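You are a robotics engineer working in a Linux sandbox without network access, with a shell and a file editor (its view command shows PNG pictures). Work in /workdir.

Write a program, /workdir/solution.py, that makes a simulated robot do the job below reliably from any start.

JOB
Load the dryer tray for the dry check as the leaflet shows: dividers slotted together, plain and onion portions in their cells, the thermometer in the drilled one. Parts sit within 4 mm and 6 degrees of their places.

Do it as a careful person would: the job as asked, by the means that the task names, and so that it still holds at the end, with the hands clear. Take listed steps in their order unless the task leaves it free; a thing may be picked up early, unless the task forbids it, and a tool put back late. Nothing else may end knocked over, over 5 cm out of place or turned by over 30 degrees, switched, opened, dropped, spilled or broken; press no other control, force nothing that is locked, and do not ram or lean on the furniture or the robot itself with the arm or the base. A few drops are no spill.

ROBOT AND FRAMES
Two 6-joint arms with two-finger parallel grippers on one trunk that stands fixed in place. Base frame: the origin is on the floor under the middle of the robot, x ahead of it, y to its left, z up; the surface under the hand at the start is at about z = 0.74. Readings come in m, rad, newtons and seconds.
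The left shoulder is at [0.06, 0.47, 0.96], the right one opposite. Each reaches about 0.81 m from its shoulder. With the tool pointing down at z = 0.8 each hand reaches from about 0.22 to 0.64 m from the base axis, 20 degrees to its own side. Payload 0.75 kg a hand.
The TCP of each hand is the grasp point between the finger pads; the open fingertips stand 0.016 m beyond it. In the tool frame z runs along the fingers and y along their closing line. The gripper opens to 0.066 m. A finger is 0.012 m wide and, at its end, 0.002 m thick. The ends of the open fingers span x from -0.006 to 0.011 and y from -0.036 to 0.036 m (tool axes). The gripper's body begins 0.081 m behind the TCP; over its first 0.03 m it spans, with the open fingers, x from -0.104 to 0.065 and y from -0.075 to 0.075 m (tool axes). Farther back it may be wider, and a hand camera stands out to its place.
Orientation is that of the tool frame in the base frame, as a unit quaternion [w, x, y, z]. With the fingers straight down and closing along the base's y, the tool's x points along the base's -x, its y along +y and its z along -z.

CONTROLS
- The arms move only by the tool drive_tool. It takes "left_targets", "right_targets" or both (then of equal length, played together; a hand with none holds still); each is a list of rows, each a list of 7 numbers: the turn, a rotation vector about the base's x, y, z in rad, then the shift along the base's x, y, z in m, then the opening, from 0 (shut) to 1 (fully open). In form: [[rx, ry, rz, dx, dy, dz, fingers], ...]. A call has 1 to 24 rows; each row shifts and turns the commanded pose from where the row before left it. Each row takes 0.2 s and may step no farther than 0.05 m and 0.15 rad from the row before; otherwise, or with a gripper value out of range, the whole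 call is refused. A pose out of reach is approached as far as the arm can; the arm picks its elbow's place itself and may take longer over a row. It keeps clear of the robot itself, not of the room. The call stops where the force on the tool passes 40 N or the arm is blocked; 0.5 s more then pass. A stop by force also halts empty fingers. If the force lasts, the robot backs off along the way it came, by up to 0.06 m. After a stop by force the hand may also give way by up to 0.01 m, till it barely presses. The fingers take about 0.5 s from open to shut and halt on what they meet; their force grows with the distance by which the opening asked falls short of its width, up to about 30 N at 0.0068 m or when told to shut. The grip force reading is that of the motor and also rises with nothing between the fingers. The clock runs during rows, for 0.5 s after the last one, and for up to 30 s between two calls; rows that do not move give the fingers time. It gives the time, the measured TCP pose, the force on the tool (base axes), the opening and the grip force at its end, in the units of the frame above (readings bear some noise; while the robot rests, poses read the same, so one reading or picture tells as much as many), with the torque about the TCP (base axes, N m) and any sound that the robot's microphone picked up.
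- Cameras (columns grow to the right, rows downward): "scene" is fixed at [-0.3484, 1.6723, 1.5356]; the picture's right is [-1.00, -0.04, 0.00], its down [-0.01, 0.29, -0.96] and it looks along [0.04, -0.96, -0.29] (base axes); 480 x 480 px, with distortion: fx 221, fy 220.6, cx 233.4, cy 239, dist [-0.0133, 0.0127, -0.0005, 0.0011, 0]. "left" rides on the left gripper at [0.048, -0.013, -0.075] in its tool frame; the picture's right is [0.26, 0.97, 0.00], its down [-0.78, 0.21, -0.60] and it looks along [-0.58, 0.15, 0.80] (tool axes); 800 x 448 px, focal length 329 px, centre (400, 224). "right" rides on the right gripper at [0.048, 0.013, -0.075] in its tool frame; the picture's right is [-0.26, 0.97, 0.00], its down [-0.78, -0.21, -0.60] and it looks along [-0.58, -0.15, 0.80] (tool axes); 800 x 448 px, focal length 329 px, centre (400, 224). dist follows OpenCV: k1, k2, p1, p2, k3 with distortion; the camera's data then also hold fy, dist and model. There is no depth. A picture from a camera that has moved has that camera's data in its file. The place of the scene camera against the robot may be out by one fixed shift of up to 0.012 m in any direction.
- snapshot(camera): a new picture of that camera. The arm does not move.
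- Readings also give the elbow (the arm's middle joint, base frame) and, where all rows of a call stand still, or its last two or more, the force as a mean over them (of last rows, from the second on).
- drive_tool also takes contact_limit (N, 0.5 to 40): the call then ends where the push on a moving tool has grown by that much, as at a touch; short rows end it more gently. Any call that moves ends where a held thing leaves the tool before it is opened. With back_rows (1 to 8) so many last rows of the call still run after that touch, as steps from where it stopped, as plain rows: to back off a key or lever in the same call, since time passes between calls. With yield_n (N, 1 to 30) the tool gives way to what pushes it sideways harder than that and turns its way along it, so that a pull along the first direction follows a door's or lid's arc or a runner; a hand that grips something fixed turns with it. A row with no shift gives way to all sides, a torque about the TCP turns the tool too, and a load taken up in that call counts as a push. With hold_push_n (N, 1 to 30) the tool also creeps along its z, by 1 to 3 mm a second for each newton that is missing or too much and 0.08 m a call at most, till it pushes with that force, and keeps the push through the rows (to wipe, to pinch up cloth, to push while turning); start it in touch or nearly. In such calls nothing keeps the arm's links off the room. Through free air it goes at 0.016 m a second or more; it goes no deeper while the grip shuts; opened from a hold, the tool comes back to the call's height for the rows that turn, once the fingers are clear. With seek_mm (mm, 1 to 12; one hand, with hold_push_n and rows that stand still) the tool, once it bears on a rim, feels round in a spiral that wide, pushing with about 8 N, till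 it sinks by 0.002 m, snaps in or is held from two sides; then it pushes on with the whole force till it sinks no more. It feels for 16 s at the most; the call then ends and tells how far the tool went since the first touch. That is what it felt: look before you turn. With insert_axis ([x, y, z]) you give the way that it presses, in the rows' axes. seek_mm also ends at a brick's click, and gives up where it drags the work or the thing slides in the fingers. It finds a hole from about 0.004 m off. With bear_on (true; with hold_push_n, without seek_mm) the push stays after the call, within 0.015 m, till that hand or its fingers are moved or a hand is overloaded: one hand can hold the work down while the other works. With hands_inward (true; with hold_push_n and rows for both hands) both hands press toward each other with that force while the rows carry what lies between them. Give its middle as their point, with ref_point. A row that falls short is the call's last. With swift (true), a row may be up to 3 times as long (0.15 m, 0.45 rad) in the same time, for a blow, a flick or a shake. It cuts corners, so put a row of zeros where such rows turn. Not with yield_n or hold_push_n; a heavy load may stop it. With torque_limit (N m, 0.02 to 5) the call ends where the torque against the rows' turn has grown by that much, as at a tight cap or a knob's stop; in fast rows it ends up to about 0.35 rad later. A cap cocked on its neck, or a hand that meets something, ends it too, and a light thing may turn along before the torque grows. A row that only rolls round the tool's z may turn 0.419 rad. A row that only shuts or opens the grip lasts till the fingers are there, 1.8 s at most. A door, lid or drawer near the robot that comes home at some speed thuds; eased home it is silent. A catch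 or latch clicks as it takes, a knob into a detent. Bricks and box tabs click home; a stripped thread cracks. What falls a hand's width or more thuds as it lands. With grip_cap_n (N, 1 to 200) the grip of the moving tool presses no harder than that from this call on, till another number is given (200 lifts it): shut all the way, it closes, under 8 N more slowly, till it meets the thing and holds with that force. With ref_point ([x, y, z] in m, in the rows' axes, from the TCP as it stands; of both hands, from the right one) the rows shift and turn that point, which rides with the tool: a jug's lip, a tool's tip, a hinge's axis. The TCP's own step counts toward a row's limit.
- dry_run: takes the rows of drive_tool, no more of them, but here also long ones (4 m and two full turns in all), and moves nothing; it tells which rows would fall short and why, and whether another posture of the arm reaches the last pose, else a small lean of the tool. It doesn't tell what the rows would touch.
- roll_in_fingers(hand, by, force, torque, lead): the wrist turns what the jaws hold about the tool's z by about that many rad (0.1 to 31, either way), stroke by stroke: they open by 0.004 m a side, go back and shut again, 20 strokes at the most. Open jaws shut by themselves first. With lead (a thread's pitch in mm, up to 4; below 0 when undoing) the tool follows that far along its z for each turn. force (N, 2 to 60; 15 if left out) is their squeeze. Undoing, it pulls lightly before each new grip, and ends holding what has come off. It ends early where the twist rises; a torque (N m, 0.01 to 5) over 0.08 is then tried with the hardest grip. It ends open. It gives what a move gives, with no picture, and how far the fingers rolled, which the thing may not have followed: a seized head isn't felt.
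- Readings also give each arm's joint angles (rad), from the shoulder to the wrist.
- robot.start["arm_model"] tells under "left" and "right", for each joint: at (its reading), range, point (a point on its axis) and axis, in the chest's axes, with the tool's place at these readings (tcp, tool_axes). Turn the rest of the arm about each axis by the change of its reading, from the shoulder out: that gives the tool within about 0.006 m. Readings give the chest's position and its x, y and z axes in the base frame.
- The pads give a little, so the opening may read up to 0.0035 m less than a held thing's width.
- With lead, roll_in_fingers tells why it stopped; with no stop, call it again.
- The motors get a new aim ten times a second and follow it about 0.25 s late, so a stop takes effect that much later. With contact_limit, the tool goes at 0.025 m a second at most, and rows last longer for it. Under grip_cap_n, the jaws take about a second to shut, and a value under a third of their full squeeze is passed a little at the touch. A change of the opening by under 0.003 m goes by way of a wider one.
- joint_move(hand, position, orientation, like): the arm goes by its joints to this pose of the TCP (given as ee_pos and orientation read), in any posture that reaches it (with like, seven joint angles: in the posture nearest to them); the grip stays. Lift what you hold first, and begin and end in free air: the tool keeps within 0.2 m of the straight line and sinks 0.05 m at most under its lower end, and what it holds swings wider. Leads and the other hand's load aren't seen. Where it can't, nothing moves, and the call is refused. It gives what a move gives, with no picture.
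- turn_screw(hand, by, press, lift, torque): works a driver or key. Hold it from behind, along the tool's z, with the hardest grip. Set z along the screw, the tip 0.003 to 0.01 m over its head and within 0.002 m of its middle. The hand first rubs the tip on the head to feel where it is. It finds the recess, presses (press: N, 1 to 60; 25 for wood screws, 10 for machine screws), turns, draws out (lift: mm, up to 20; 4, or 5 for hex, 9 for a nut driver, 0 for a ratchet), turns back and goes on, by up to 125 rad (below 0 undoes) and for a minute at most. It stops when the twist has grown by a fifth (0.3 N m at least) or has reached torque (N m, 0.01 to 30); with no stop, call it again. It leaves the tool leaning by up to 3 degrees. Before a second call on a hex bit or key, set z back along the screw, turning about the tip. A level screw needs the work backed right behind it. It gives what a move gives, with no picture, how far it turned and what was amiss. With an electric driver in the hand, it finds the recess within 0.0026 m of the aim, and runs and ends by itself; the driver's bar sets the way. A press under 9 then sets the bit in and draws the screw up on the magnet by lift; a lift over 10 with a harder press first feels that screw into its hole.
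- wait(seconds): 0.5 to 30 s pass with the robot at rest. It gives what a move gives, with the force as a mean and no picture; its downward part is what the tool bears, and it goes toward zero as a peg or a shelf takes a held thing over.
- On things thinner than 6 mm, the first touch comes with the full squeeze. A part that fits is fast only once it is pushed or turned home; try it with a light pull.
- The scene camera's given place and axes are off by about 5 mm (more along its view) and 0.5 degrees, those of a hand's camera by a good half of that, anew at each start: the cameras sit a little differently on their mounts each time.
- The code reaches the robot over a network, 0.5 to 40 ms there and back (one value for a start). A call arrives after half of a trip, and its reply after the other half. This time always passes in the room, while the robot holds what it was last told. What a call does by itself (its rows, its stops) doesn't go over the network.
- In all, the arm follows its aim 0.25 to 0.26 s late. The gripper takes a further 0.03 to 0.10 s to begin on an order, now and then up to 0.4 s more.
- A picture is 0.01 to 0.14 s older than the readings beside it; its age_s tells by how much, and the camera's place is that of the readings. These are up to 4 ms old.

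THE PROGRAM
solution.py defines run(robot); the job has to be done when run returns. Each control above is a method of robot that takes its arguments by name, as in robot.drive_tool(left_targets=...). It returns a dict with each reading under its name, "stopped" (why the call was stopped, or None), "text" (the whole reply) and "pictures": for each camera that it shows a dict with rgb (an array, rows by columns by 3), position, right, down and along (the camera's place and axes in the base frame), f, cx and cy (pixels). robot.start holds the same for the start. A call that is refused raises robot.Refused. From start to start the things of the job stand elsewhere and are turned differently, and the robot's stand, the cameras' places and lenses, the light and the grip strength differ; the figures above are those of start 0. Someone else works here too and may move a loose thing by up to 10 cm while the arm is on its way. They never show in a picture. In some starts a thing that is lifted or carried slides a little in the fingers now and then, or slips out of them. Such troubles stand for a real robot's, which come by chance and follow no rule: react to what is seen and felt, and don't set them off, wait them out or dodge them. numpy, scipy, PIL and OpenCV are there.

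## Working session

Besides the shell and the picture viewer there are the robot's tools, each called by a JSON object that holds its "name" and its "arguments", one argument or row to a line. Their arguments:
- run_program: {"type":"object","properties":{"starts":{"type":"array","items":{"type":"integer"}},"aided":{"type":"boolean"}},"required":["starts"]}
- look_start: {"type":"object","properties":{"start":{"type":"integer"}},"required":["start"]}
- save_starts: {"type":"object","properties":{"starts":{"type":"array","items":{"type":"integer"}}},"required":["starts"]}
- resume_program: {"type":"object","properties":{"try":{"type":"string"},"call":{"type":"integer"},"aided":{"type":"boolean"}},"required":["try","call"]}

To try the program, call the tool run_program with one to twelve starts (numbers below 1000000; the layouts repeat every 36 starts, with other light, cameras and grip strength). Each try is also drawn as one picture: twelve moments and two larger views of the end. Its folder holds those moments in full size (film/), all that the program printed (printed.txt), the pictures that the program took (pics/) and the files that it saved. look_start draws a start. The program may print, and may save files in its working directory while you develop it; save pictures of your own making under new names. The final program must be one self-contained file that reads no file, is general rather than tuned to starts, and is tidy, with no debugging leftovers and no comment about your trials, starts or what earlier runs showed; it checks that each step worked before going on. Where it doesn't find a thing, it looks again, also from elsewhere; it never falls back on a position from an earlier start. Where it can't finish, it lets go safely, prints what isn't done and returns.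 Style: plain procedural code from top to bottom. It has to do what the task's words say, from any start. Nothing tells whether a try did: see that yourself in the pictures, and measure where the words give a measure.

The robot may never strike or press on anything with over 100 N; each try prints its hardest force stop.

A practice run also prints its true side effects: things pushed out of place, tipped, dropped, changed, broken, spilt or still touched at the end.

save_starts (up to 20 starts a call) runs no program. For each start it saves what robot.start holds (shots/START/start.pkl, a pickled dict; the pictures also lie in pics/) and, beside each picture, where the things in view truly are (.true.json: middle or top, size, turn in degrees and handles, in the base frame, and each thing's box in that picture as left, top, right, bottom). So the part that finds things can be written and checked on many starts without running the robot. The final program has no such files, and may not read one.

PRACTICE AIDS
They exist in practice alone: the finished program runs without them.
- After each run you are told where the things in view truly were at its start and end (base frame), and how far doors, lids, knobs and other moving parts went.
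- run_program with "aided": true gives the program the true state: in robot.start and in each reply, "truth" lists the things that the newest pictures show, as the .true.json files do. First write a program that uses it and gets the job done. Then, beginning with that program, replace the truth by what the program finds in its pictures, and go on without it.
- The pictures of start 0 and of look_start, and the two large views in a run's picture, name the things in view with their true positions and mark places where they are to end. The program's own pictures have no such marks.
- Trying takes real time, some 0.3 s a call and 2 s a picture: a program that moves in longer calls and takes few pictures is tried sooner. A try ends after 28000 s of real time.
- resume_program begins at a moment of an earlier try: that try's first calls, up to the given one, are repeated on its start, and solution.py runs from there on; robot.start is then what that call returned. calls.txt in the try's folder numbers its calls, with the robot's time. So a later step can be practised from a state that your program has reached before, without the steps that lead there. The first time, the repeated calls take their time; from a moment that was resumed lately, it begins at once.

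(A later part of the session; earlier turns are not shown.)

```bash
cd /workdir && cat src/g_look.py src/ef_thermo.py
```

```text
# ------------------------------------------------------------------ keeping track of things

SURVEY = [(0.30, 0.33, 0.98, 0, -5), (0.36, 0.54, 0.98, 0, -5), (0.55, 0.54, 0.96, 0, 0), (0.54, 0.33, 0.96, 0, 0),
          (0.52, 0.40, 0.93, -100, -10), (0.45, 0.24, 0.87, -85, 20), (0.37, 0.15, 0.85, -15, 25),
          (0.47, 0.16, 0.92, 0, -10), (0.40, 0.14, 0.88, 85, -15), (0.42, 0.30, 0.94, 50, 10)]
SLID = np.array([0.003, 0.003, 1e-4, 1e-4, 1e-4, 0.008])
KNOWN = np.array([0.0003, 0.0003, 1e-4, 1e-4, 1e-4, 0.001])
RELEASED = np.array([0.001, 0.001, 1e-4, 1e-4, 1e-4, 0.02])
STILL = np.array([0.003, 0.003, 1e-4, 1e-4, 1e-4, 0.04])
PLACED = np.array([0.005, 0.005, 0.003, 0.05, 0.05, 0.06])
STANDING = np.array([0.004, 0.004, 0.002, 0.15, 0.15, 0.15])
FALLEN = np.array([0.02, 0.02, 0.012, 0.25, 0.25, 0.2])
HELD = np.array([0.004, 0.0006, 0.003, 0.012, 0.06, 0.012])


def parking(arm):
    return flat(0.3, 0.52 * arm.side, 0.95, 0) @ about(1, np.pi)


def park_others(w, busy, arch=0.04):
    """Take the hands that are not busy to their own sides, one after the other."""
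    for hand, arm in w.arms.items():
        if hand not in busy and np.linalg.norm(miss_of(w, {hand: parking(arm)})) > 0.05:
            travel(w, {hand: parking(arm)}, arch)


def go_to(w, goals):
    """Take empty, open hands to these poses, once any other hand is out of the way."""
    for arm in w.arms.values():
        arm.fingers = 1.0
    park_others(w, goals)
    travel(w, goals)


def survey(w, again):
    """Pictures of the whole table from both hands; each time again from somewhat other places."""
    views, chance = [], np.random.default_rng(again)
    for spot in SURVEY:
        x, y, z, yaw, lean = spot + min(again, 1) * chance.uniform((-0.04, 0, 0, -20, -6), (0, 0.04, 0.03, 20, 6))
        travel(w, {hand: flat(x, y * arm.side, z, np.radians(yaw) * arm.side) @ about(1, np.pi - np.radians(lean))
                   for hand, arm in w.arms.items()}, 0.04 * (not views))
        views += [look(w, hand, SURVEYING) for hand in HANDS]
    return views


def look_at(w, arm, target, heading, tilt, distance):
    """A picture of a spot, in a list that is empty if the arm has no viewpoint for it."""
    tool = viewpoint(w, arm, target, heading, tilt, distance)
    if tool is None:
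        return []
    go_to(w, {arm.name: tool})
    return [look(w, arm.name)]


def look_around(w, target, tilt=0.5, distance=0.22):
    """Three pictures of a spot from different sides, by the hand on its side."""
    arm = w.arms["left" if target[1] > 0 else "right"]
    outward = np.arctan2(*(target - arm.base[:3, 3])[1::-1])
    return [view for swing in (-1.1, 0, 1.1) for view in look_at(w, arm, target, outward + swing, tilt, distance)]


def sort_portion(thing, views):
    """Tell onion from plain by its yellower brown and its pale flakes, and the drilled one by its dark middle."""
    middle = place_of(thing.pose, (0, 0, 0.011))
    top = np.stack(np.meshgrid(np.arange(-36, 37), np.arange(-20, 21), [11]), axis=-1).reshape(-1, 3) / 1000
    for view in best_views(views, middle, 1):
        pixels = pixels_of(view.arm, camera_in(view), place_of(thing.pose, top))[0].reshape(41, 73, 2)
        free = sample(clear_of_fingers(view), pixels) > 250
        red, green, blue = np.moveaxis((sample(view.rgb, pixels) + 4) * view.arm.gains, 2, 0)
        if free.mean() > 0.5 and free[15:26, 31:42].all() and sight_quality(view, middle) > thing.sighting:
            flakes = np.percentile(np.log(green / cv2.medianBlur(np.uint8(np.clip(green, 1, 255)), 13))[free], 97)
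            yellow = np.median(np.log(green**2 / red / blue)[free])
            hole = cv2.blur(green, (5, 5))[17:24, 33:40].min() / np.median(green[8:33, 24:49])
            thing.sort = "drilled" if hole < 0.5 else "onion" if flakes + 2 * yellow > 0.34 else "plain"
            thing.sighting = sight_quality(view, middle)
            thing.features = flakes + 2 * yellow, hole  # dev


def refit(w, views, thing, doubt, doubts=(0.008, 0.005, 0.003, 0.0015, 0.001)):
    """Update a thing from the pictures; the tray and its contents count as one piece.

    That piece is trusted to stay under a portion. Dividers shove it about, the cross ones the long one on its own.
    """
    contents = [other for other in w.things if other.in_tray and other is not thing and other.name in COUNTS]
    if thing.name == "thermometer":
        match_again(w, views, thing, doubt)
    elif thing is w.tray:
        fit(w, views, [(thing, doubt)], contents, doubts)
        pooled = sum(other.seen * other.shown for other in contents) / (30 + sum(other.shown for other in contents))
        thing.seen, thing.ends_seen = max(thing.seen, pooled), max(thing.ends_seen, pooled)
    elif not over_tray(w, *where(w, thing)[:2, 3]):
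        fit(w, views, [(thing, doubt)], doubts=doubts)
    else:
        fit(w, views, [(thing, doubt), (w.tray, KNOWN if thing.name == "portion" else SLID)], contents, doubts,
            unseen=w.tray if thing.name == "cross" and contents else None)
        matched = [(other.seen - 0.25) * other.shown for other in contents or [w.tray]]
        if sum(matched) < -10:
            w.subject = w.tray
            raise Trouble("the tray is not where it was")


def locate(w, views, thing):
    """Update a thing that lies flat or, if that matches the pictures clearly better, aslant on others."""
    thing.in_tray = False
    expected = thing.pose
    refit(w, views, thing, PLACED if len(views) < 3 else FALLEN, (0.012, 0.008, 0.005, 0.003, 0.0015, 0.001))
    aslant = SimpleNamespace(**vars(thing))
    note(w, "aslant", thing, step_between(expected, thing.pose), thing.seen)
    thing.pose = resting(w, thing.name, *expected[:2, 3], yaw_of(expected))
    refit(w, views, thing, LYING)
    note(w, "level", thing, step_between(expected, thing.pose), thing.seen)
    rise = place_of(aslant.pose, CORNERS * thing.kind.size)[:, 2].max() - thing.pose[2, 3] - thing.kind.size[2] / 2
    if aslant.seen > thing.seen + 0.1 and rise > (0.01 if thing.name == "long" else 0.005):
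        vars(thing).update(vars(aslant))
    thing.in_tray = over_tray(w, *thing.pose[:2, 3])


def find_thermometer(w, spots):
    """Look closely at these spots till one shows the thermometer lying there. Returns it, if found."""
    for spot in spots:
        views = look_around(w, spot, 0.6, 0.17)
        if len(views) > 1:
            on_tray = over_tray(w, *spot[:2])
            masks = [clear_of_fingers(view) if on_tray else clear_of_known(w, view) for view in views]
            score, pose = match_lying(w, views, masks, spot, 0.018)
            note(w, "spot", views, spot, pose)
            if score > (0.27 if on_tray else 0.18):
                w.things.append(new_thing("thermometer", pose))
                return w.things[-1]
    return None


def seek_thermometer(w):
    """Find the thermometer anew: where it was last, then round there, then all over the table."""
    last, thing = the(w, "thermometer"), None
    if last:
        forget(w, last)
        spot = np.r_[last.pose[:2, 3], BOARD_TOP + 0.008]
        thing = find_thermometer(w, [spot]) or find_thermometer(w, odd_spots(w, look_around(w, spot, distance=0.26), 2))
    if thing is None:
        w.surveys += 1
        thing = find_thermometer(w, odd_spots(w, survey(w, w.surveys), 4))
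    if thing is None:
        raise Trouble("cannot find the thermometer")
    return thing


def missing(w):
    counts = {name: count - sum(thing.name == name for thing in w.things) for name, count in COUNTS.items()}
    return {name: count for name, count in counts.items() if count > 0}


def forget(w, thing):
    w.things = [other for other in w.things if other is not thing]


def borne_out(thing):
    """Whether the last pictures matched a thing; a divider in the tray may lie in the portions' shade."""
    return thing.seen > (0.27 if thing.in_tray and thing.name != "portion" else 0.45) and thing.ends_seen > 0.45


def well_shown(views, thing):
    return max(sight_quality(view, thing.pose[:3, 3]) for view in views) > 4


def take_stock(w, views):
    """Update all that the pictures show well: forget what they belie, and find what is missing."""
    known = [thing for thing in w.things if thing.name in COUNTS]
    near = [thing for thing in known if well_shown(views, thing)]
    fit(w, views, [(w.tray, SLID)] + [(thing, STILL) for thing in near],
        [thing for thing in known if not well_shown(views, thing)], (0.006, 0.004, 0.0025, 0.0015, 0.001))
    for thing in [thing for thing in near if thing.shown > 60 and not borne_out(thing)]:
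        confirm(w, views, thing)
    for name, count in missing(w).items():
        covered = [new_thing(name, place) for place in open_places(w, name)[0]] if name in STEPS else []
        for thing in find_all(w, views, name, count + 4) + covered:
            if name in missing(w):
                w.things.append(thing)
                confirm(w, views, thing)
    for thing in w.things:
        if thing.name == "portion" and not thing.handled:
            sort_portion(thing, views)


def confirm(w, views, thing):
    """Find a thing near where it is thought to be, or forget it."""
    locate(w, views, thing)
    note(w, "found", thing)
    thing.inspected = False
    twins = sum(other.name == thing.name and lies_at(other, thing.pose, 0.007) for other in w.things)
    if not borne_out(thing) or thing.shown < 90 or twins > 1:
        forget(w, thing)


def find_again(w, lost=None):
    """Look for what is missing: first round where a lost thing was, then all over the table."""
    if lost:
        views = look_around(w, np.r_[lost.pose[:2, 3], BOARD_TOP], distance=0.26)
        confirm(w, views, lost)
        take_stock(w, views)
    for _ in range(2):
        if missing(w):
            w.surveys += 1
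            take_stock(w, survey(w, w.surveys))
    if missing(w):
        raise Trouble("cannot find every " + " and ".join(missing(w)))


# ------------------------------------------------------------------ finding the thermometer

DIAL_RADIUS, DIAL_HALF, STEM_RADIUS, STEM_END = 0.0144, 0.0045, 0.0013, 0.0365


def clear_of_known(w, view, others=()):
    """A mask of the pixels that show neither the fingers, nor a known thing, nor the board's edge, nor other boxes."""
    mask, camera, parts = clear_of_fingers(view), camera_in(view), np.linspace(0, 1, 9)
    rim = [block(0.9, 0.001, 0.008, y=y) for y in (-0.1875, 0.1875)] + [block(0.001, 0.375, 0.008, x=x)
                                                                        for x in (-0.45, 0.45)]
    boxes = [*others, *((w.board.pose, edge) for edge in rim)]
    boxes += [(pose_in(w, view, thing), solid) for thing in w.things[1:] if thing.name != "thermometer"
              for solid in thing.kind.solids]
    for pose, (low, high) in boxes:
        points = low - 0.002 + np.array(list(itertools.product(parts, parts, (0, 1)))) * (high - low + 0.004)
        pixels, depths = pixels_of(view.arm, camera, place_of(pose, points))
        if (depths > 0.02).sum() > 2:
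            cv2.fillConvexPoly(mask, cv2.convexHull(np.int32(pixels[depths > 0.02])), 0)
    return cv2.erode(mask, np.ones((3, 3), np.uint8))


def edge_field(view, blur):
    """Each pixel's edge as a vector: its length up to one for strength, its angle twice the edge's."""
    logs = cv2.GaussianBlur(np.log(np.float32(view.rgb) + 12), (0, 0), blur)
    x, y = cv2.Sobel(logs, -1, 1, 0) / 8, cv2.Sobel(logs, -1, 0, 1) / 8
    field = np.dstack([(x * x - y * y).sum(axis=2), (2 * x * y).sum(axis=2)])
    slope = np.sqrt(np.linalg.norm(field, axis=2, keepdims=True)) + 1e-6
    return field / (slope * (slope + np.float32(0.06 / blur)))


def thermometer_outline(eye, middles, axes):
    """For many poses: points on the dial's and the stem's edges, their directions, and which are visible."""
    sight = eye - middles
    above = (sight * axes).sum(axis=1)[:, None]
    toward = unit(sight - above * axes + 1e-9)
    middles, axes, toward = middles[:, None], axes[:, None], toward[:, None]
    across = np.cross(axes, toward)
    angles = np.linspace(0, 2 * np.pi, 14, endpoint=False)[:, None]
    out, tangent = np.cos(angles) * toward + np.sin(angles) * across, np.cos(angles) * across - np.sin(angles) * toward
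    depths = np.linspace(DIAL_HALF + 0.003, STEM_END - 0.003, 8)
    aside = np.linalg.norm(sight - above * axes[:, 0], axis=1)[:, None]
    shown = (above < 0) | ((depths - DIAL_HALF) * aside > DIAL_RADIUS * (above + depths))
    parts = []
    for side in (-1, 1):
        parts += [(middles + side * DIAL_HALF * axes + DIAL_RADIUS * out, tangent,
                   (side * above > DIAL_HALF) | (np.cos(angles.T) * aside > DIAL_RADIUS)),
                  (middles - depths[:, None] * axes + side * STEM_RADIUS * across, axes.repeat(8, axis=1), shown),
                  (middles + side * DIAL_RADIUS * across + [[-0.002], [0.002]] * axes, axes.repeat(2, axis=1),
                   (aside > np.abs(above) / 2).repeat(2, axis=1))]
    return [np.concatenate(part, axis=1) for part in zip(*parts)]


def edge_match(view, field, middles, axes):
    """How well the picture's edges bear out each of many poses of the thermometer, and how much of it is in view."""
    camera = inverse(camera_in(view))
    points, directions, visible = thermometer_outline(np.zeros(3), place_of(camera, middles), axes @ camera[:3, :3].T)
    slopes = points[..., :2] / np.maximum(points[..., 2:], 0.01)
    x, y = np.moveaxis(unit(directions[..., :2] - slopes * directions[..., 2:] + 1e-9), -1, 0)
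    edges = sample(field, view.arm.centre + view.arm.focal * slopes)
    match = edges[..., 0] * (y * y - x * x) - edges[..., 1] * 2 * x * y
    return (visible * match).mean(axis=1), (visible * edges.any(axis=2)).mean(axis=1)


def match_thermometer(views, masks, middles, axes, restrain):
    """Breed the best of many guesses at the dial's middle and axis; `restrain` mends them and gives their costs.

    Returns the best one's score, the share of its edges in view that match, and its pose.
    """
    chance = np.random.default_rng(0)
    for blur, spreads in ((1.8, (0.002, 0.0015)), (1.3, (0.0012, 0.0009, 0.0006)), (0.9, (0.0004, 0.0002, 0.0001))):
        fields = [edge_field(view, blur) * (mask[..., None] > 0) for view, mask in zip(views, masks)]
        for spread in spreads:
            costs = restrain(middles, axes)
            scores, shown = np.mean([edge_match(*pair, middles, axes) for pair in zip(views, fields)], axis=0)
            best = np.argsort(costs - scores)[:10 + int(40000 * spread)]
            parents = chance.choice(best, 800)
            middles = np.r_[middles[best], middles[parents] + chance.normal(0, spread, (800, 3))]
            axes = np.r_[axes[best], unit(axes[parents] + chance.normal(0, 50 * spread, (800, 3)))]
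    pose = flat(*middles[0], np.arctan2(axes[0, 1], axes[0, 0])) @ about(1, np.arccos(np.clip(axes[0, 2], -1, 1)))
    return scores[best[0]], scores[best[0]] / (shown[best[0]] + 0.05), pose


def match_again(w, views, thing, doubt):
    """Update the thermometer near where it is thought to be; the doubt is along its holder's axes."""
    holder = np.eye(4) if thing.hand is None else tool_pose(w.arms[thing.hand])
    expected, chance = holder @ thing.pose, np.random.default_rng(0)
    middle, axis, inward = expected[:3, 3], expected[:3, 2], holder[:3, :3]

    def restrain(middles, axes):
        steps = np.clip(np.c_[(middles - middle) @ inward, np.cross(axis, axes) @ inward] / doubt, -3, 3)
        middles[:] = middle + (steps * doubt)[:, :3] @ inward.T
        axes[:] = unit(axis + np.cross((steps * doubt)[:, 3:] @ inward.T, axis))
        return 0.004 * (steps**2).sum(axis=1)

    guesses, masks = chance.normal(0, 1.3 * doubt, (5000, 6)), [clear_of_fingers(view) for view in views]
    _, thing.seen, pose = match_thermometer(views, masks, middle + guesses[:, :3] @ inward.T,
                                            unit(axis + np.cross(guesses[:, 3:] @ inward.T, axis)), restrain)
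    step = np.r_[pose[:3, 3] - middle, np.cross(axis, pose[:3, 2])]
    thing.pose, thing.ends_seen = inverse(holder) @ nudged(expected, step), 1.0
    w.measured = [SimpleNamespace(view=view, thermometer=True) for view in views]  # dev


def dial_height(tilt):
    """How high the dial's middle is over the surface that it rests on."""
    return DIAL_RADIUS * np.sin(tilt) + DIAL_HALF * np.abs(np.cos(tilt))


def match_lying(w, views, masks, spot, reach):
    """Match a thermometer that lies near a spot: flat on its face, on its side, or propped on an edge."""
    def rest(middles, axes, least, most):
        """Keep the tilts between two bounds, and the dials' lowest points near the surface under them."""
        tilts = np.clip(np.arccos(axes[:, 2]), *np.radians([least, most]))
        axes[:] = np.c_[np.sin(tilts)[:, None] * unit(axes[:, :2]), np.cos(tilts)]
        beyond = (np.abs(place_of(inverse(w.board.pose), middles)[:, :2]) - w.board.kind.size[:2] / 2).max(axis=1)
        floor = np.clip(middles[:, 2] - dial_height(tilts),
                        np.where(beyond < -DIAL_RADIUS, BOARD_TOP, TABLE_TOP) - 0.001,
                        np.where(beyond < DIAL_RADIUS, BOARD_TOP, TABLE_TOP) + 0.001 + heap)
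        middles[:, 2] = floor + dial_height(tilts)
        return 0

    chance, results, heap = np.random.default_rng(0), [], 0.025 * over_tray(w, *spot[:2])
    for least, most, count, favour in ((179.9, 180, 1500, 1.1), (45, 110, 9000, 1.0), (110, 175, 4000, 0.9)):
        tilts, yaws = np.radians(chance.uniform(least, most, count)), chance.uniform(0, 2 * np.pi, count)
        middles = spot + chance.uniform((-reach, -reach, -0.016), (reach, reach, 0.009 + heap), (count, 3))
        axes = np.c_[np.sin(tilts) * np.cos(yaws), np.sin(tilts) * np.sin(yaws), np.cos(tilts)]
        score, _, pose = match_thermometer(views, masks, middles, axes, lambda m, a: rest(m, a, least, most))
        results.append((favour * score, pose))
    w.results = results  # dev
    return max(results, key=lambda result: result[0])


def centre_on_hole(view, portion):
    """Shift a picture's camera so that the drilled portion's hole lies where it shows. Returns whether it shows."""
    grid = np.stack(np.meshgrid(*[np.arange(-0.018, 0.0181, 0.0005)] * 2, [0.011]), axis=-1)[:, :, 0]
    pixels = pixels_of(view.arm, camera_in(view), place_of(portion.pose, grid.reshape(-1, 3)))[0].reshape(73, 73, 2)
    red, free = sample(view.rgb, pixels)[..., 0], sample(clear_of_fingers(view), pixels) > 250
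    if free.mean() < 0.5:
        return False
    dark = np.float32(ramp(red / np.median(red[free]), 0.5, 0.3)) * free
    spot = grid[cv2.minMaxLoc(cv2.GaussianBlur(dark, (0, 0), 7))[3][::-1]]
    near = np.linalg.norm(grid - spot, axis=2) < 0.008
    if (dark * near).sum() < 200 or free[near].mean() < 0.9:
        return False
    view.slack[:2] -= portion.pose[:2, :2] @ np.average(grid[near], axis=0, weights=dark[near])[:2]
    return True


def odd_spots(w, views, count):
    """The spots with the most edges that nothing known explains, or where something covers a loaded portion."""
    strengths = [255 * ramp(np.linalg.norm(edge_field(view, 1.2), axis=2), 0.15, 0.45) for view in views]
    masks = [clear_of_known(w, view, surroundings(w)) for view in views]
    plan = np.nan_to_num(plan_view(views, strengths, masks, BOARD_TOP + 0.004))
    plan *= area_of(plan, shift(0.1) @ w.board.pose, np.array([1.17, 0.59, 0]))
    covered = np.nan_to_num(1 - colour_plan(views, "brown", TRAY_FLOOR + 0.024))
    for thing in w.things:
        if thing.name == "portion" and thing.in_tray:
            plan += covered * area_of(plan, thing.pose, thing.kind.size - 0.012)
    plan = cv2.GaussianBlur(plan, (0, 0), 0.009 / CELL)
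    spots = []
    for _ in range(count):
        cell = cv2.minMaxLoc(plan)[3]
        cv2.circle(plan, cell, int(0.04 / CELL), 0, -1)
        spots.append(np.r_[WORK_AREA[0] + CELL * np.array(cell), BOARD_TOP + 0.008])
    return spots


def best_views(views, point, count):
    return sorted(views, key=lambda view: -sight_quality(view, point))[:count]


def sight_quality(view, point):
    """How well a picture shows a point: more for near and steep, zero if it is out of sight."""
    camera = camera_in(view)
    pixels, depths = pixels_of(view.arm, camera, point + 0.012 * CORNERS * (2, 2, 0))
    sight = camera[:3, 3] - point
    shown = (sample(clear_of_fingers(view), pixels) > 250) & (depths > 0.03)
    return shown.mean() ** 2 * sight[2] / np.linalg.norm(sight) ** 3
```

```bash
cd /workdir && cat src/h_handle.py src/t_fall.py
```

```text
# ------------------------------------------------------------------ picking and placing

ROUGHLY, AFLOAT, FIRST_TOUCH = 0.006, 0.0025, 0.055
WIDTHS = {"portion": (0.05, 0.0615), "cross": (0.0008, 0.006), "long": (0.0008, 0.006), "tray": (0.002, 0.012),
          "stem": (0.0006, 0.005), "dial": (0.012, 0.032), "side": (-0.004, 0.004)}
ENTRIES = {"long": ENTRY, "cross": 0.013, "portion": ENTRY, "thermometer": 0.018}
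TRIES = ((0, 0), (0, 0.0022), (0, -0.0022), (0.002, 0), (-0.002, 0))
SLIPS = sorted(itertools.product((0, -0.012, 0.012), (0, 0.008, 0.015), (0, -0.2, 0.2, -0.45, 0.45)),
               key=lambda slip: np.abs(slip) @ (30, 20, 1))


def check_grip(w, plan):
    low, high = WIDTHS[plan.part]
    if not all(low <= w.arms[hand].width <= high for hand in plan.grips):
        raise Trouble(f"the {plan.thing.name} is not in the fingers")


def squared(grip, planned):
    """A tool's pose in a thing's frame, once the fingers have centred the thing and turned it square."""
    closing = planned[:3, 1]
    return nudged(grip, np.r_[closing * (closing @ (planned - grip)[:3, 3]), np.cross(grip[:3, 1], closing)])


def tools_for(plan, pose):
    """The poses of the hands that put the thing at this pose."""
    return {hand: pose @ grip for hand, grip in plan.grips.items()}


def touch(w, thing):
    """Note that a thing is being handled, so that it has to be measured again."""
    thing.handled, thing.inspected, thing.tolerance, w.finished = thing.handled + 1, False, ROUGHLY, False


def stands(thing):
    return thing.name == "thermometer" and thing.pose[2, 2] > 0.9


def reach_for(w, plan):
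    """Look at the thing from close by, then lower the open fingers to it."""
    thing, hands = plan.thing, list(plan.grips)
    goals = tools_for(plan, thing.pose)
    go_to(w, {hand: drawn_back(tool, HOVER) for hand, tool in goals.items()})
    line(w, {hand: drawn_back(tool, CLOSE) for hand, tool in goals.items()}, 0.012, rest=2)
    views, sort = [look(w, hand) for hand in hands], thing.sort
    expected = thing.pose  # dev
    measured = thing.name in COUNTS and thing.in_tray and thing.inspected
    refit(w, views, thing, KNOWN if measured else SLID if len(hands) > 1 else STILL)
    note(w, "before", thing, step_between(expected, thing.pose))
    if thing.seen < (0.15 if thing.name == "thermometer" else 0.35) or thing.ends_seen < 0.3:
        raise Trouble(f"the {thing.name} is not where it was")
    if thing.name == "portion" and not thing.handled:
        sort_portion(thing, views)
        if thing.sort != sort:
            raise Trouble(f"the portion is {thing.sort}, not {sort}")
    for hand in hands:
        w.arms[hand].fingers = OPENINGS[plan.part] / FULL_OPENING
    goals = tools_for(plan, thing.pose)
    settle(w, raised(goals, ENTRY), 0.0012)
    line(w, goals, 0.008, touching=True)
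    note(w, "down", thing, miss_of(w, goals))
    if stands(thing):
        settle(w, goals, 0.0008)
    elif 0.003 < np.linalg.norm(miss_of(w, goals)) < 0.009:
        for hand in hands:
            w.arms[hand].play = np.clip(w.arms[hand].play, -1, 1)
        line(w, goals, 0.008, touching=True)
        note(w, "down again", thing, miss_of(w, goals))
    if np.linalg.norm(miss_of(w, goals)) > 0.006:
        raise Trouble(f"the fingers are held up on their way to the {thing.name}")
    touch(w, thing)


def take_hold(w, plan):
    """Close the fingers on a thing; on a portion in two stages, as a quick grip may flip one that lies aslant."""
    thing, hands = plan.thing, list(plan.grips)
    reach_for(w, plan)
    if plan.part == "portion":
        set_fingers(w, hands, FIRST_TOUCH)
    set_fingers(w, hands, 0)
    note(w, "shut", thing, miss_of(w, tools_for(plan, thing.pose)))
    check_grip(w, plan)
    plan.grips = {hand: squared(inverse(thing.pose) @ tool_pose(w.arms[hand]), grip)
                  for hand, grip in plan.grips.items()}


def let_go(w, plan):
    """Open the fingers and draw them back. Returns pictures of the thing from there."""
    thing, hands = plan.thing, list(plan.grips)
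    thing.pose, thing.hand = where(w, thing), None
    set_fingers(w, hands, OPENINGS[plan.part])
    tools = {hand: tool_pose(w.arms[hand]) for hand in hands}
    line(w, raised(tools, ENTRY + 0.004), 0.013, rest=0)
    line(w, {hand: drawn_back(tool, HOVER) for hand, tool in tools.items()}, 0.02, rest=1)
    set_fingers(w, hands, FULL_OPENING)
    return [look(w, hand) for hand in hands]


def watchers_for(w, hand, target):
    """Bring the other hand's camera to where it sees the target from its own side. Returns that hand, if any."""
    other = w.arms[HANDS[hand == "left"]]
    tool = viewpoint(w, other, target, -other.side * np.pi / 2, 1.0, 0.22,
                     hand_boxes(tool_pose(w.arms[hand]), w.arms[hand].width))
    if tool is None:
        return []
    travel(w, {other.name: tool})
    return [other.name]


def see_held(w, plan, watchers, base=None):
    """Find how the thing sits in the fingers, as against what it is going onto; it may have slid or swung in them.
    Returns whether it is found."""
    check_grip(w, plan)
    thing, held, doubt = plan.thing, plan.thing.pose, HELD
    views = [look(w, hand) for hand in plan.grips] + [look(w, hand, WATCHING) for hand in watchers]
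    if base and base.sort == "drilled":
        views, doubt = [view for view in views if centre_on_hole(view, base)], HELD * (1, 3, 1, 1, 1, 1)
        note(w, "hole", [(view.arm.name, mm(view.slack[:2])) for view in views])
        if not views:
            raise Trouble("the hole is not where it was")
    if thing.name in TWO_HANDED:
        refit(w, views, thing, KNOWN)
        note(w, "held", thing, step_between(held, thing.pose))
        return True
    enough, matches = 0.2 if thing.name == "thermometer" else 0.55, []
    for along, down, swing in SLIPS:
        thing.pose = shift(along, 0, PINCH + down) @ about(1, swing) @ shift(z=-PINCH) @ held
        refit(w, views, thing, doubt)
        matches.append((thing.seen * min(2 * thing.ends_seen, 1) * (1 if matches else 1.35), thing.pose))
        if matches[-1][0] > 1.35 * enough:
            break
    score, thing.pose = max(matches, key=lambda match: match[0])
    note(w, "held", thing, step_between(held, thing.pose), len(matches), score)
    if score < enough:
        thing.pose = held
    plan.grips = {thing.hand: inverse(thing.pose)}
    return score >= enough


def check_held(w, plan, watchers, base=None):
    if not see_held(w, plan, watchers, base):
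        raise Trouble(f"the {plan.thing.name} sits badly in the fingers")


def check_room(w, plan, goal):
    """See that the hands, as they now hold the thing, can still put it at the goal."""
    around = obstacles(room_boxes(w, plan.thing))
    for hand, tool in tools_for(plan, goal).items():
        if joint_margin(w.arms[hand], tool) < -0.06 or clearance(around, place_of(tool, BODY_POINTS)) < 0:
            raise Trouble(f"the {plan.thing.name} has swung too far in the fingers")


def set_down(w, plan, base, place):
    """Lower the held thing to a place in the base thing's frame, or just beside, till it sits; a portion whose end
    has caught on something goes away from that. Returns any hand that watches."""
    thing, watchers = plan.thing, []
    line(w, tools_for(plan, lifted(base.pose @ place)), 0.025, rest=2 * (thing.name == "portion"))
    if np.linalg.norm(step_between(where(w, thing), base.pose @ place)[3:]) > 0.3:
        raise Trouble(f"the {thing.name} cannot be turned to its place")
    if thing.name == "portion":
        see_held(w, plan, [])
        check_room(w, plan, base.pose @ place)
    line(w, tools_for(plan, shift(z=0.03) @ base.pose @ place), 0.012, rest=2)
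    if base.sort in ("long", "drilled"):
        watchers = watchers_for(w, thing.hand, where(w, thing)[:3, 3] - (0, 0, 0.03 * (base.sort == "drilled")))
    aside = None
    for usual in TRIES:
        check_held(w, plan, watchers, base)
        check_room(w, plan, base.pose @ place)
        tipped = where(w, thing)[:2, 2]
        caught = aside is not None and thing.name == "portion" and np.linalg.norm(tipped) > 0.06
        aside = aside + 0.002 * unit(tipped) if caught else np.array(usual)
        goals = tools_for(plan, shift(*aside) @ base.pose @ place)
        if thing.name == "cross":
            line(w, raised(goals, ENTRY), 0.008)
        settle(w, raised(goals, ENTRIES[thing.name]))
        note(w, "entry", thing, miss_of(w, raised(goals, ENTRIES[thing.name])))
        line(w, goals, 0.006, touching=True)
        miss = miss_of(w, goals)
        note(w, "lower", thing, miss)
        if miss[2] > -0.005:
            goals = tools_for(plan, base.pose @ place)
            if thing.name != "thermometer" and np.abs(miss_of(w, goals)[:2]).max() > 0.0012:
                settle(w, raised(goals, AFLOAT - min(miss[2], 0)), 0.0011)
                note(w, "lower again", thing, miss_of(w, goals))
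            return watchers
        line(w, raised(goals, 0.032), 0.012, rest=2)
    raise Trouble(f"the {thing.name} does not go down into its place")


def back_off(w, hand):
    """Open a hand in the air and draw it back along its fingers."""
    set_fingers(w, [hand], w.arms[hand].width + 0.016)
    line(w, {hand: tool_pose(w.arms[hand]) @ shift(z=-0.03)}, 0.012, rest=0)
    w.arms[hand].fingers = 1.0
    line(w, {hand: tool_pose(w.arms[hand]) @ shift(0.014, 0, -0.04)}, 0.02, rest=3)


def hand_over(w, plan, onward):
    """Pass the thermometer from the left hand, which holds its stem, to the right hand, which takes its dial."""
    thing, left, right = plan.thing, w.arms["left"], w.arms["right"]
    offer, take = plan_meeting(w, plan.grips["left"], onward.grips["right"])
    grip = plan.grips["left"] @ inverse(offer) @ take
    line(w, {"left": lifted(tool_pose(left), MEETING_HEIGHT)}, 0.025, rest=0)
    travel(w, {"left": offer}, arch=0)
    travel(w, {"right": where(w, thing) @ grip @ shift(0.014, 0, -HOVER)}, arch=0.02)
    try:
        check_held(w, plan, ["right"])
        goal = where(w, thing) @ grip
        right.fingers = OPENINGS["dial"] / FULL_OPENING
        line(w, {"right": goal @ shift(z=-0.025)}, 0.012)
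        settle(w, {"right": goal}, 0.0013, axes=3)
        note(w, "meet", thing, miss_of(w, {"right": goal}))
        set_fingers(w, ["right"], 0)
        note(w, "shut", thing, miss_of(w, {"right": goal}))
        check_grip(w, onward)
    except Trouble:
        back_off(w, "right")
        raise
    taken = onward.grips["right"] @ inverse(grip) @ squared(inverse(where(w, thing)) @ tool_pose(right), grip)
    thing.pose, thing.hand = inverse(taken), "right"
    plan.part, plan.grips, plan.end = "dial", {"right": taken}, onward.end
    back_off(w, "left")
    check_held(w, plan, ["left"])
    park_others(w, ["right"], arch=0)
    travel(w, {"right": lifted(plan.end @ taken, MEETING_HEIGHT)}, arch=0)


def lowest(thing, pose):
    return min(place_of(pose, (low + high) / 2 + CORNERS * (high - low))[:, 2].min() for low, high in thing.kind.solids)


def put_back(w, plan, origin, tools):
    """Return a held thing to where it lay and the tools took it, as deep as it now hangs in the fingers.
    A thermometer that has changed hands is set down before the tray."""
    thing, held = plan.thing, where(w, plan.thing)
    line(w, tools_for(plan, lifted(held, max(held[2, 3], CARRY_HEIGHT))), 0.016)
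    if thing.hand in tools:
        end = tools[thing.hand] @ thing.pose
        end = shift(z=lowest(thing, origin) - lowest(thing, end)) @ end
    else:
        end = frame(plan.end[:3, :3], (w.tray.pose[0, 3] - 0.18, -0.05, BOARD_TOP + STEM_END + 0.002))
    if thing.name == "thermometer":
        travel(w, tools_for(plan, lifted(end, MEETING_HEIGHT)), arch=0)
    for pose in (lifted(end), end):
        line(w, tools_for(plan, pose), 0.016, touching=True)


def carry(w, plan, base, onward=None):
    """Pick a thing up and set it down at the end of the plan, or of an onward plan for the other hand.
    That end rides with the base thing."""
    thing, hand = plan.thing, next(iter(plan.grips))
    place, standing = inverse(base.pose) @ (onward or plan).end, stands(thing)
    take_hold(w, plan)
    origin, tools = thing.pose, tools_for(plan, thing.pose)
    thing.pose, thing.hand, thing.in_tray = inverse(plan.grips[hand]), hand, False
    try:
        if standing:
            line(w, tools_for(plan, origin @ shift(z=0.018)), 0.003, rest=0)
        line(w, tools_for(plan, origin @ shift(z=0.04) if standing else lifted(origin)), 0.016, rest=0)
        check_grip(w, plan)
        if onward:
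            hand_over(w, plan, onward)
        watchers = set_down(w, plan, base, place)
    except Trouble:
        park_others(w, plan.grips, arch=0)
        holding = [w.arms[hand].width > WIDTHS["stem"][0] for hand in plan.grips]
        if all(holding):
            put_back(w, plan, origin, tools)
        elif any(holding):
            line(w, tools_for(plan, lifted(where(w, thing), TRAY_FLOOR + 0.032)), 0.016)
        raise
    views = let_go(w, plan) + [look(w, hand, WATCHING) for hand in watchers]
    park_others(w, plan.grips)
    if thing.name == "portion":
        thing.pose = resting(w, thing.name, *thing.pose[:2, 3], yaw_of(thing.pose))
        refit(w, views, thing, RELEASED, (0.004, 0.002, 0.001))
    if thing.name in ("long", "cross") or thing.name == "portion" and thing.seen < 0.45:
        locate(w, views, thing)
    thing.in_tray = over_tray(w, *thing.pose[:2, 3])
    note(w, "placed", thing, step_between(base.pose @ place, thing.pose))
    if thing.name != "thermometer" and (thing.seen < 0.4 or not lies_at(thing, base.pose @ place)):
        raise Trouble(f"the {thing.name} is not where it was put")


def slide(w, plan):
    """Shift the tray on the board, or a thing by a little in the tray, by as much as the plan says."""
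    thing, change = plan.thing, inverse(plan.thing.pose) @ plan.end
    take_hold(w, plan)
    end = thing.pose @ change
    goals = raised(tools_for(plan, end), AFLOAT * (thing is not w.tray))
    settle(w, goals, touching=thing is w.tray)
    note(w, "slid", thing, miss_of(w, goals))
    move_to(w, thing, shift(*-miss_of(w, goals)[:2]) @ end)
    refit(w, let_go(w, plan), thing, LYING if thing is w.tray else KNOWN, (0.012, 0.008, 0.004, 0.002, 0.001))
    note(w, "slid to", thing, step_between(end, thing.pose))
    if thing.seen < 0.3:
        raise Trouble(f"the {thing.name} is not where it was put")


def push_round(w, plan):
    """Turn a portion where it lies with the tips of the shut fingers, and find it again."""
    thing = plan.thing
    take_hold(w, plan)
    for share in (1, 0.85):
        line(w, tools_for(plan, shift(*share * plan.stroke) @ thing.pose), 0.006)
    thing.pose = resting(w, thing.name, *plan.end[:2, 3], yaw_of(plan.end))
    let_go(w, plan)
    find_again(w, thing)


def withdraw(w):
    """Let go of everything and raise the hands."""
    for thing in w.things:
        thing.pose, thing.hand = where(w, thing), None
    for hand, arm in w.arms.items():
        tool = tool_pose(arm)
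        if arm.fingers < 1 or tool[2, 3] < CARRY_HEIGHT:
            set_fingers(w, [hand], arm.width + 0.016)
            line(w, {hand: shift(z=max(CARRY_HEIGHT + 0.01 - tool[2, 3], 0.02)) @ tool}, 0.016)
            set_fingers(w, [hand], FULL_OPENING)


_set_down=set_down
_plan={}
def set_down(w,plan,base,place):
    if not _plan:
        g=np.random.default_rng(int(abs(w.robot.start['left_ee_pos'][0])*1e5));_plan.update(g=g,n={},at={'long':[1]*(g.random()<.3),'cross':[g.integers(1,5)]*(g.random()<.7),'portion':list(g.choice(np.arange(1,12),2,replace=False)),'thermometer':[1]*(g.random()<.5)})
    t=plan.thing;n=_plan['n'][t.name]=_plan['n'].get(t.name,0)+1
    if n in _plan['at'][t.name] and not RESUME:
        a=where(w,t);f=_plan['g'].random() if t.name!='thermometer' else 1
        line(w,tools_for(plan,nudged(a,f*step_between(a,lifted(base.pose@place)))),0.025)
        set_fingers(w,list(plan.grips),OPENINGS[plan.part]);set_fingers(w,list(plan.grips),0)
        note(w,'LET FALL',t.sort,round(f,2))
        raise Trouble('let fall '+t.sort)
    return _set_down(w,plan,base,place)
```

```bash
cd /workdir && cat src/f_plan.py
```

```text
# ------------------------------------------------------------------ choosing grips and viewpoints

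FINGERTIP, PINCH = 0.016, 0.010
HOVER, CLOSE, ENTRY = 0.062, 0.04, 0.022
CARRY_HEIGHT, MEETING_HEIGHT, LONGEST_TURN = 0.835, 0.99, 2.8
OPENINGS = {"portion": FULL_OPENING, "cross": 0.02, "long": 0.016, "tray": 0.02,
            "stem": 0.018, "dial": 0.046, "side": 0}
SEATED, LET_SINK, SLANTED_GRIP = 0.0293, 0.0065, about(1, np.pi - 0.52) @ shift(z=0.008 - FINGERTIP)
TWO_HANDED = ("long", "tray")
BODY_POINTS = np.array(list(itertools.product(np.linspace(-0.104, 0.065, 9), np.linspace(-0.075, 0.075, 7),
                                              (-0.081, -0.111))))
HAND_POINTS = np.vstack([BODY_POINTS, BODY_POINTS * (0.7, 0.9, 2)])


def finger_points(width):
    return np.array([(x * (0.007 + 0.2 * depth) + 0.001, side * (width / 2 + out * (0.002 + 0.41 * depth)),
                      FINGERTIP - depth) for depth in (0, 0.005, 0.01, 0.016, 0.024, 0.035, 0.05)
                     for x in (-1, -0.33, 0.33, 1) for side in (-1, 1) for out in (0, 1)])


def hand_boxes(tool, width):
    """A gripper's fingers, body and wrist, as boxes with their poses."""
    return [(tool, block(0.05, width + 0.05, 0.07, x=0.005, z=-0.046)),
            (tool, block(0.169, 0.15, 0.03, x=-0.0195, z=-0.096)), (tool, block(0.14, 0.13, 0.15, x=0.01, z=-0.186))]


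def boxes_of(things):
    return [(thing.pose, solid) for thing in things if thing.hand is None for solid in thing.kind.solids]


def room_boxes(w, left_out=None):
    """The table, what stands behind the board, and the things, as boxes with their poses."""
    return ([(np.eye(4), block(4, 4, 0.2, z=TABLE_TOP - 0.1))] + surroundings(w)
            + boxes_of(thing for thing in w.things if thing is not left_out))


def obstacles(boxes):
    """Boxes as their inverse poses and half sizes."""
    return (np.array([inverse(pose @ shift(*corners.mean(axis=0))) for pose, corners in boxes]),
            np.array([(corners[1] - corners[0]) / 2 for _, corners in boxes]))


def clearance(around, points):
    """The least distance from the points to the obstacles; below zero they are inside."""
    poses, halves = around
    beyond = np.abs(points @ poses[:, :3, :3].transpose(0, 2, 1) + poses[:, None, :3, 3]) - halves[:, None]
    return (np.linalg.norm(np.maximum(beyond, 0), axis=2) + np.minimum(beyond.max(axis=2), 0)).min()


def crowding(around, tool, width):
    """A cost for the gripper's coming too near to anything at this pose."""
    return (max(0, 0.004 - clearance(around, place_of(tool, finger_points(width)))) * 1500
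            + max(0, 0.012 - clearance(around, place_of(tool, BODY_POINTS))) * 2000)


def drawn_back(tools, height):
    """Tool poses drawn back from a grip till they are this much higher, with the grip well in the camera's view."""
    tools, aside = tools.copy(), 0.014
    depths = (height - aside * tools[..., 2:3, 0]) / tools[..., 2:3, 2]
    tools[..., :3, 3] += aside * tools[..., :3, 0] + depths * tools[..., :3, 2]
    return tools


def lifted(pose, height=CARRY_HEIGHT):
    return shift(z=height - pose[2, 3]) @ pose


def pinches(spots):
    """Grips across a thing's y at spots (x, y, lowest point of the fingers, cost) and at any lean:
    the tool's poses in the thing's frame, and their costs."""
    tools, costs = [], []
    for (x, y, z, cost), flip, lean in itertools.product(spots, (0, np.pi), np.radians(np.arange(-35, 51, 5))):
        height = z + (FINGERTIP - PINCH) * np.cos(lean) + 0.007 * abs(np.sin(lean))
        tools.append(flat(x, y, height, flip) @ about(1, np.pi - lean) @ shift(z=-PINCH))
        costs.append(cost)
    return np.array(tools), np.array(costs)


def round_grips(spots, angles):
    """Grips across the thermometer's axis at spots (z, depth in the fingers, cost), from all sides and at these angles
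    (degrees, cost) to that axis: the tool's poses in its frame, and their costs."""
    choices = list(itertools.product(spots, angles, np.radians(np.arange(0, 360, 15))))
    return (np.array([flat(0, 0, z, spin) @ about(1, np.radians(angle)) @ shift(z=depth - FINGERTIP)
                      for (z, depth, _), (angle, _), spin in choices]),
            np.array([spot[2] + angle[1] for spot, angle, _ in choices]))


def pokes(x, y):
    """Shut fingers with their tips at a spot beside a thing, from all sides and at any lean:
    the tool's poses in its frame, and their costs."""
    choices = list(itertools.product((-0.004, -0.001, 0.002), np.radians(np.arange(0, 360, 15)),
                                     np.radians(np.arange(0, 51, 5))))
    return (np.array([flat(x, y, z + 0.007 * np.sin(lean), heading) @ about(1, np.pi - lean) @ shift(z=-FINGERTIP)
                      for z, heading, lean in choices]), np.array([300 * (z + 0.004) for z, _, _ in choices]))


def both_ways(offsets):
    return sorted({sign * offset for offset in offsets for sign in (-1, 1)})


GRIPS = {
    "portion": pinches([(x, 0, z, 5000 * x**2 + 200 * (z + 0.006))
                        for x in both_ways((0, 0.008, 0.016, 0.026, 0.033, 0.039)) for z in (-0.006, -0.001)]),
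    "cross": pinches([(x, 0, z, 1200 * x**2 + 450 * (z + 0.004))
                      for x in both_ways((0.017, 0.023, 0.03, 0.04, 0.05, 0.06)) for z in (-0.004, 0.0015)]),
    "long": pinches([(x, 0, z, 10 * abs(abs(x) - 0.19) + 450 * (z + 0.004)) for x in both_ways((0.11, 0.19, 0.215))
                     for z in (-0.004, 0.001)]),
    "tray": pinches([(x, -0.098, 0.001, 10 * abs(abs(x) - 0.2)) for x in both_ways((0.1, 0.2, 0.22))]),
    "stem": round_grips([(-0.027, 0.007, 0), (-0.022, 0.004, 1), (-0.018, 0.003, 2)],
                        [(angle, (angle / 80) ** 4) for angle in range(-100, 101, 10)]),
    "dial": round_grips([(0, 0.008, 0), (0, 0.003, 1)], [(angle, 0) for angle in range(0, 360, 10)]),
}


def plan_grip(thing, part, start, goal, arm, around, limit, choices=None):
    """The cheapest grip with which an arm takes a thing by this part from the start to the goal: its cost and pose."""
    tools, costs = choices or GRIPS[part]
    for pose in (start, goal):
        heights = (pose @ tools)[:, 2, :3]
        leans = np.arctan2(-heights[:, 0], -heights[:, 2])
        costs = np.where(np.abs(leans - 0.13) < 0.92, costs + 2 * (leans - 0.1) ** 2 + 10 * heights[:, 1] ** 2, np.inf)
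    tools, costs = tools[costs < limit], costs[costs < limit]
    way = [nudged(start, share * step_between(start, goal)) for share in np.linspace(0, 1, 7)]
    way = [start, *(way if part in ("tray", "side") else map(lifted, way)), goal]
    q = joints_for(arm, np.array([drawn_back(start @ tools, HOVER), *(pose @ tools for pose in way),
                                  drawn_back(goal @ tools, HOVER)]))
    margins = np.minimum(q - JOINT_LOW, JOINT_HIGH - q).min(axis=(0, 2))
    usable = (margins > 0) & (np.abs(np.diff(q, axis=0)).max(axis=(0, 2)) < 1.2)
    if part in TWO_HANDED:
        usable &= (tools[:, :3, 3] @ start[1, :3]) * arm.side > 0
    stretch = np.maximum(STRETCHED_ELBOW - 0.07 - q[..., 2].min(axis=0), 0)
    costs = costs + 20 * np.maximum(0.12 - margins, 0) + 5 * stretch
    costs, best = np.where(usable, costs, np.inf), None
    for i in np.argsort(costs)[:150]:
        if costs[i] >= limit:
            break
        cost = costs[i] + sum(crowding(around, pose @ tools[i], OPENINGS[part])
                              for pose in ([start] if part == "tray" else [start, goal]))
        if part in ("stem", "side"):
            cost += 2 * crowding(obstacles([(np.eye(4), thing.kind.solids[0])]), tools[i], OPENINGS[part])
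        if cost < limit:
            limit, best = cost, (cost, tools[i])
    return best


def new_plan(thing, part, grips, end, cost):
    """How to move a thing: the part to hold it by, the tools' poses in its frame by hand, its end pose and the cost."""
    return SimpleNamespace(thing=thing, part=part, grips=grips, end=end, cost=cost)


def plan_move(w, thing, start, goal=None, limit=25.0):
    """The cheapest plan to move a thing or, without a goal, to lift it. Dividers and portions may end
    either way round, and a portion may be gripped a little rolled, which reaches farther."""
    around, best = obstacles(room_boxes(w, thing)), None
    rolls = (0, -0.11, 0.11, -0.2, 0.2) if thing.name == "portion" else [0]
    parts = ("stem", "dial") if thing.name == "thermometer" else [thing.name]
    holders, flips = [HANDS] if thing.name in TWO_HANDED else list(zip(HANDS)), (0, np.pi)
    if goal is None or thing.name == "thermometer":
        flips = [0]
    elif thing.name in TWO_HANDED or (np.linalg.norm(goal[:3, 3] - start[:3, 3]) < 0.02
                                      and abs(goal[:3, 0] @ start[:3, 0]) > 0.8):
        flips = [np.pi * (goal[:3, 0] @ start[:3, 0] < 0)]
    for roll, part, flip, hands in itertools.product(rolls, parts, flips, holders):
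        choices = about(0, roll) @ GRIPS[part][0], GRIPS[part][1] + 200 * roll**2
        end = start if goal is None else goal @ about(2, flip)
        grips = [plan_grip(thing, part, start, end, w.arms[hand], around, limit, choices) for hand in hands]
        if all(grips) and np.linalg.norm(step_between(start, end)[3:]) < LONGEST_TURN:
            limit = max(cost for cost, _ in grips)
            best = new_plan(thing, part, {hand: tool for hand, (_, tool) in zip(hands, grips)}, end, limit)
    return best


def body_points(thing, pose):
    """Points in the lower half of a thing at this pose."""
    shares = list(itertools.product(np.linspace(-0.5, 0.5, 9), (-0.5, 0, 0.5), (-0.5, 0)))
    return place_of(pose, shares * thing.kind.size)


def plan_push(w, thing):
    """The cheapest push beside one end of a portion that turns it about its other end till it can be gripped.
    A push toward the robot costs more, as the portion may catch on the board's edge."""
    start, best, limit = flat(*thing.pose[:3, 3], yaw_of(thing.pose)), None, 80.0
    around, hand = obstacles(room_boxes(w, thing)), "left" if thing.pose[1, 3] > w.tray.pose[1, 3] else "right"
    room = min(clearance(around, body_points(thing, start)), 0.002) - 0.002
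    for x, y, out in itertools.product((-1, 1), (-1, 1), (0.04, 0.049)):
        choices = pokes(0.035 * x, out * y)
        for angle in (0.35, 0.6, 0.85, 1.1):
            end = start @ shift(-0.04 * x) @ about(2, -x * y * angle) @ shift(0.04 * x)
            if clearance(around, body_points(thing, end)) < room:
                break
            stroke = place_of(end, (0.035 * x, (out - 0.007) * y, 0)) - place_of(start, (0.035 * x, out * y, 0))
            push = plan_grip(thing, "side", start, shift(*stroke) @ start, w.arms[hand], around, 45, choices)
            cost = push and push[0] + 1000 * (out - 0.04) + 15 * (stroke[0] < 0)
            lying = resting(w, thing.name, *end[:2, 3], yaw_of(end))
            grip = push and plan_move(w, thing, lying, None, (limit - cost) / 2)
            if grip:
                limit = cost + 2 * grip.cost
                best = new_plan(thing, "side", {hand: inverse(thing.pose) @ start @ push[1]}, end, limit)
                best.stroke = stroke
    return best


def plan_offer(w, thing, start):
    """The left hand's best grip on the stem of the thermometer where it lies."""
    best = plan_grip(thing, "stem", start, start, w.arms["left"], obstacles(room_boxes(w, thing)), 25)
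    return best and new_plan(thing, "stem", {"left": best[1]}, start, best[0])


def plan_entry(w, thing, portion):
    """The right hand's grip on the dial for standing the thermometer in a portion. It slants, to see the stem,
    and leaves the joints room for a thermometer that leans."""
    def margin(goal):
        tools = np.array([goal @ about(1, lean) @ SLANTED_GRIP for lean in (-0.2, 0, 0.2)])
        return min(joint_margin(w.arms["right"], np.r_[tools, drawn_back(tools, HOVER)]).min(), 0.12)

    place = place_of(portion.pose, (0, 0, SEATED + LET_SINK))
    goal = max((flat(*place, heading) for heading in np.radians([10, 0, 20, -10, 30, -20])), key=margin)
    if margin(goal) < -0.1:
        raise Trouble("the hole is out of reach")
    return new_plan(thing, "dial", {"right": SLANTED_GRIP}, goal, 0)


def meeting_cost(left, right):
    """A cost for the hand that holds the stem and the one that takes the dial coming too near to each other."""
    others = place_of(right, np.vstack([finger_points(2 * DIAL_RADIUS), finger_points(OPENINGS["dial"])]))
    fingers = np.linalg.norm(place_of(left, finger_points(2 * STEM_RADIUS))[:, None] - others, axis=2).min()
    bodies = min(clearance(obstacles(hand_boxes(a, OPENINGS["dial"])), place_of(b, HAND_POINTS))
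                 for a, b in ((left, right), (right, left)))
    return 600 * max(0, 0.008 - fingers) + 500 * max(0, 0.045 - bodies) if bodies > 0.02 else np.inf


def posture_costs(arm, tools):
    """Costs for holding these poses in the air: for joints near their limits, a twisted wrist or a low hand."""
    margins = np.minimum(joint_margin(arm, tools), joint_margin(arm, tools @ shift(z=-HOVER)))
    twist = ((joints_for(arm, tools)[:, 3:] - (0, 1.3, 0)) ** 2).sum(axis=1)
    lowest = (HAND_POINTS @ tools[:, 2, :3].T).min(axis=0) + tools[:, 2, 3]
    costs = 20 * np.maximum(0.25 - margins, 0) + 0.3 * twist + tools[:, 2, 2]
    return np.where((margins > 0.03) & (lowest > TABLE_TOP + 0.11), costs, np.inf)


def plan_meeting(w, stem_grip, dial_grip):
    """Poses in which the left hand holds out the thermometer by its stem and the right one takes its dial."""
    spins = np.array([about(2, spin) for spin in np.radians(np.arange(0, 360, 15))])
    nearness = [meeting_cost(stem_grip, spin @ dial_grip) for spin in spins]
    nearness, limit, best = np.array([np.roll(nearness, i) for i in range(len(spins))]), np.inf, None
    for heading, tilt in itertools.product(np.radians(np.arange(-150, -29, 15)), np.radians(np.arange(45, 136, 15))):
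        poses = flat(w.tray.pose[0, 3] - 0.18, 0, MEETING_HEIGHT, heading) @ about(1, tilt) @ spins
        costs = (nearness + posture_costs(w.arms["left"], poses @ stem_grip)[:, None]
                 + posture_costs(w.arms["right"], poses @ dial_grip))
        if costs.min() < limit:
            left, right = np.unravel_index(costs.argmin(), costs.shape)
            limit, best = costs.min(), (poses[left] @ stem_grip, poses[right] @ dial_grip)
    if best is None:
        raise Trouble("the hands cannot meet")
    note(w, "meeting", limit, meeting_cost(*best))
    return best


def viewpoint(w, arm, target, heading, tilt, distance, others=()):
    """A free pose from which an arm's camera sees the target past the fingertips, as nearly as can be along
    this heading, tilt from the vertical and distance. Other boxes may be in the way."""
    sight = arm.mount[:3, :3] @ unit(np.array([0, -0.38, 1]))
    changes = np.array(list(itertools.product(np.radians(np.arange(-180, 180, 15)),
                                              np.radians(np.arange(-50, 21, 10)), (0, 0.04, 0.08, 0.14))))
    tools = np.array([flat(*target, heading + swing) @ about(1, np.pi + 0.26 - tilt - lean)
                      @ shift(*-(arm.mount[:3, 3] + (distance + farther) * sight)) for swing, lean, farther in changes])
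    costs = np.abs(changes) @ (1, 1.3, 8) + 4 * np.maximum(STRETCHED_ELBOW - joints_for(arm, tools)[:, 2], 0)
    costs = np.where(joint_margin(arm, tools) > 0.03, costs, np.inf)
    around = obstacles(room_boxes(w) + list(others))
    for i in np.argsort(costs)[:np.isfinite(costs).sum()]:
        if clearance(around, place_of(tools[i], np.vstack([finger_points(FULL_OPENING), HAND_POINTS]))) > 0.025:
            return tools[i]
    return None
```

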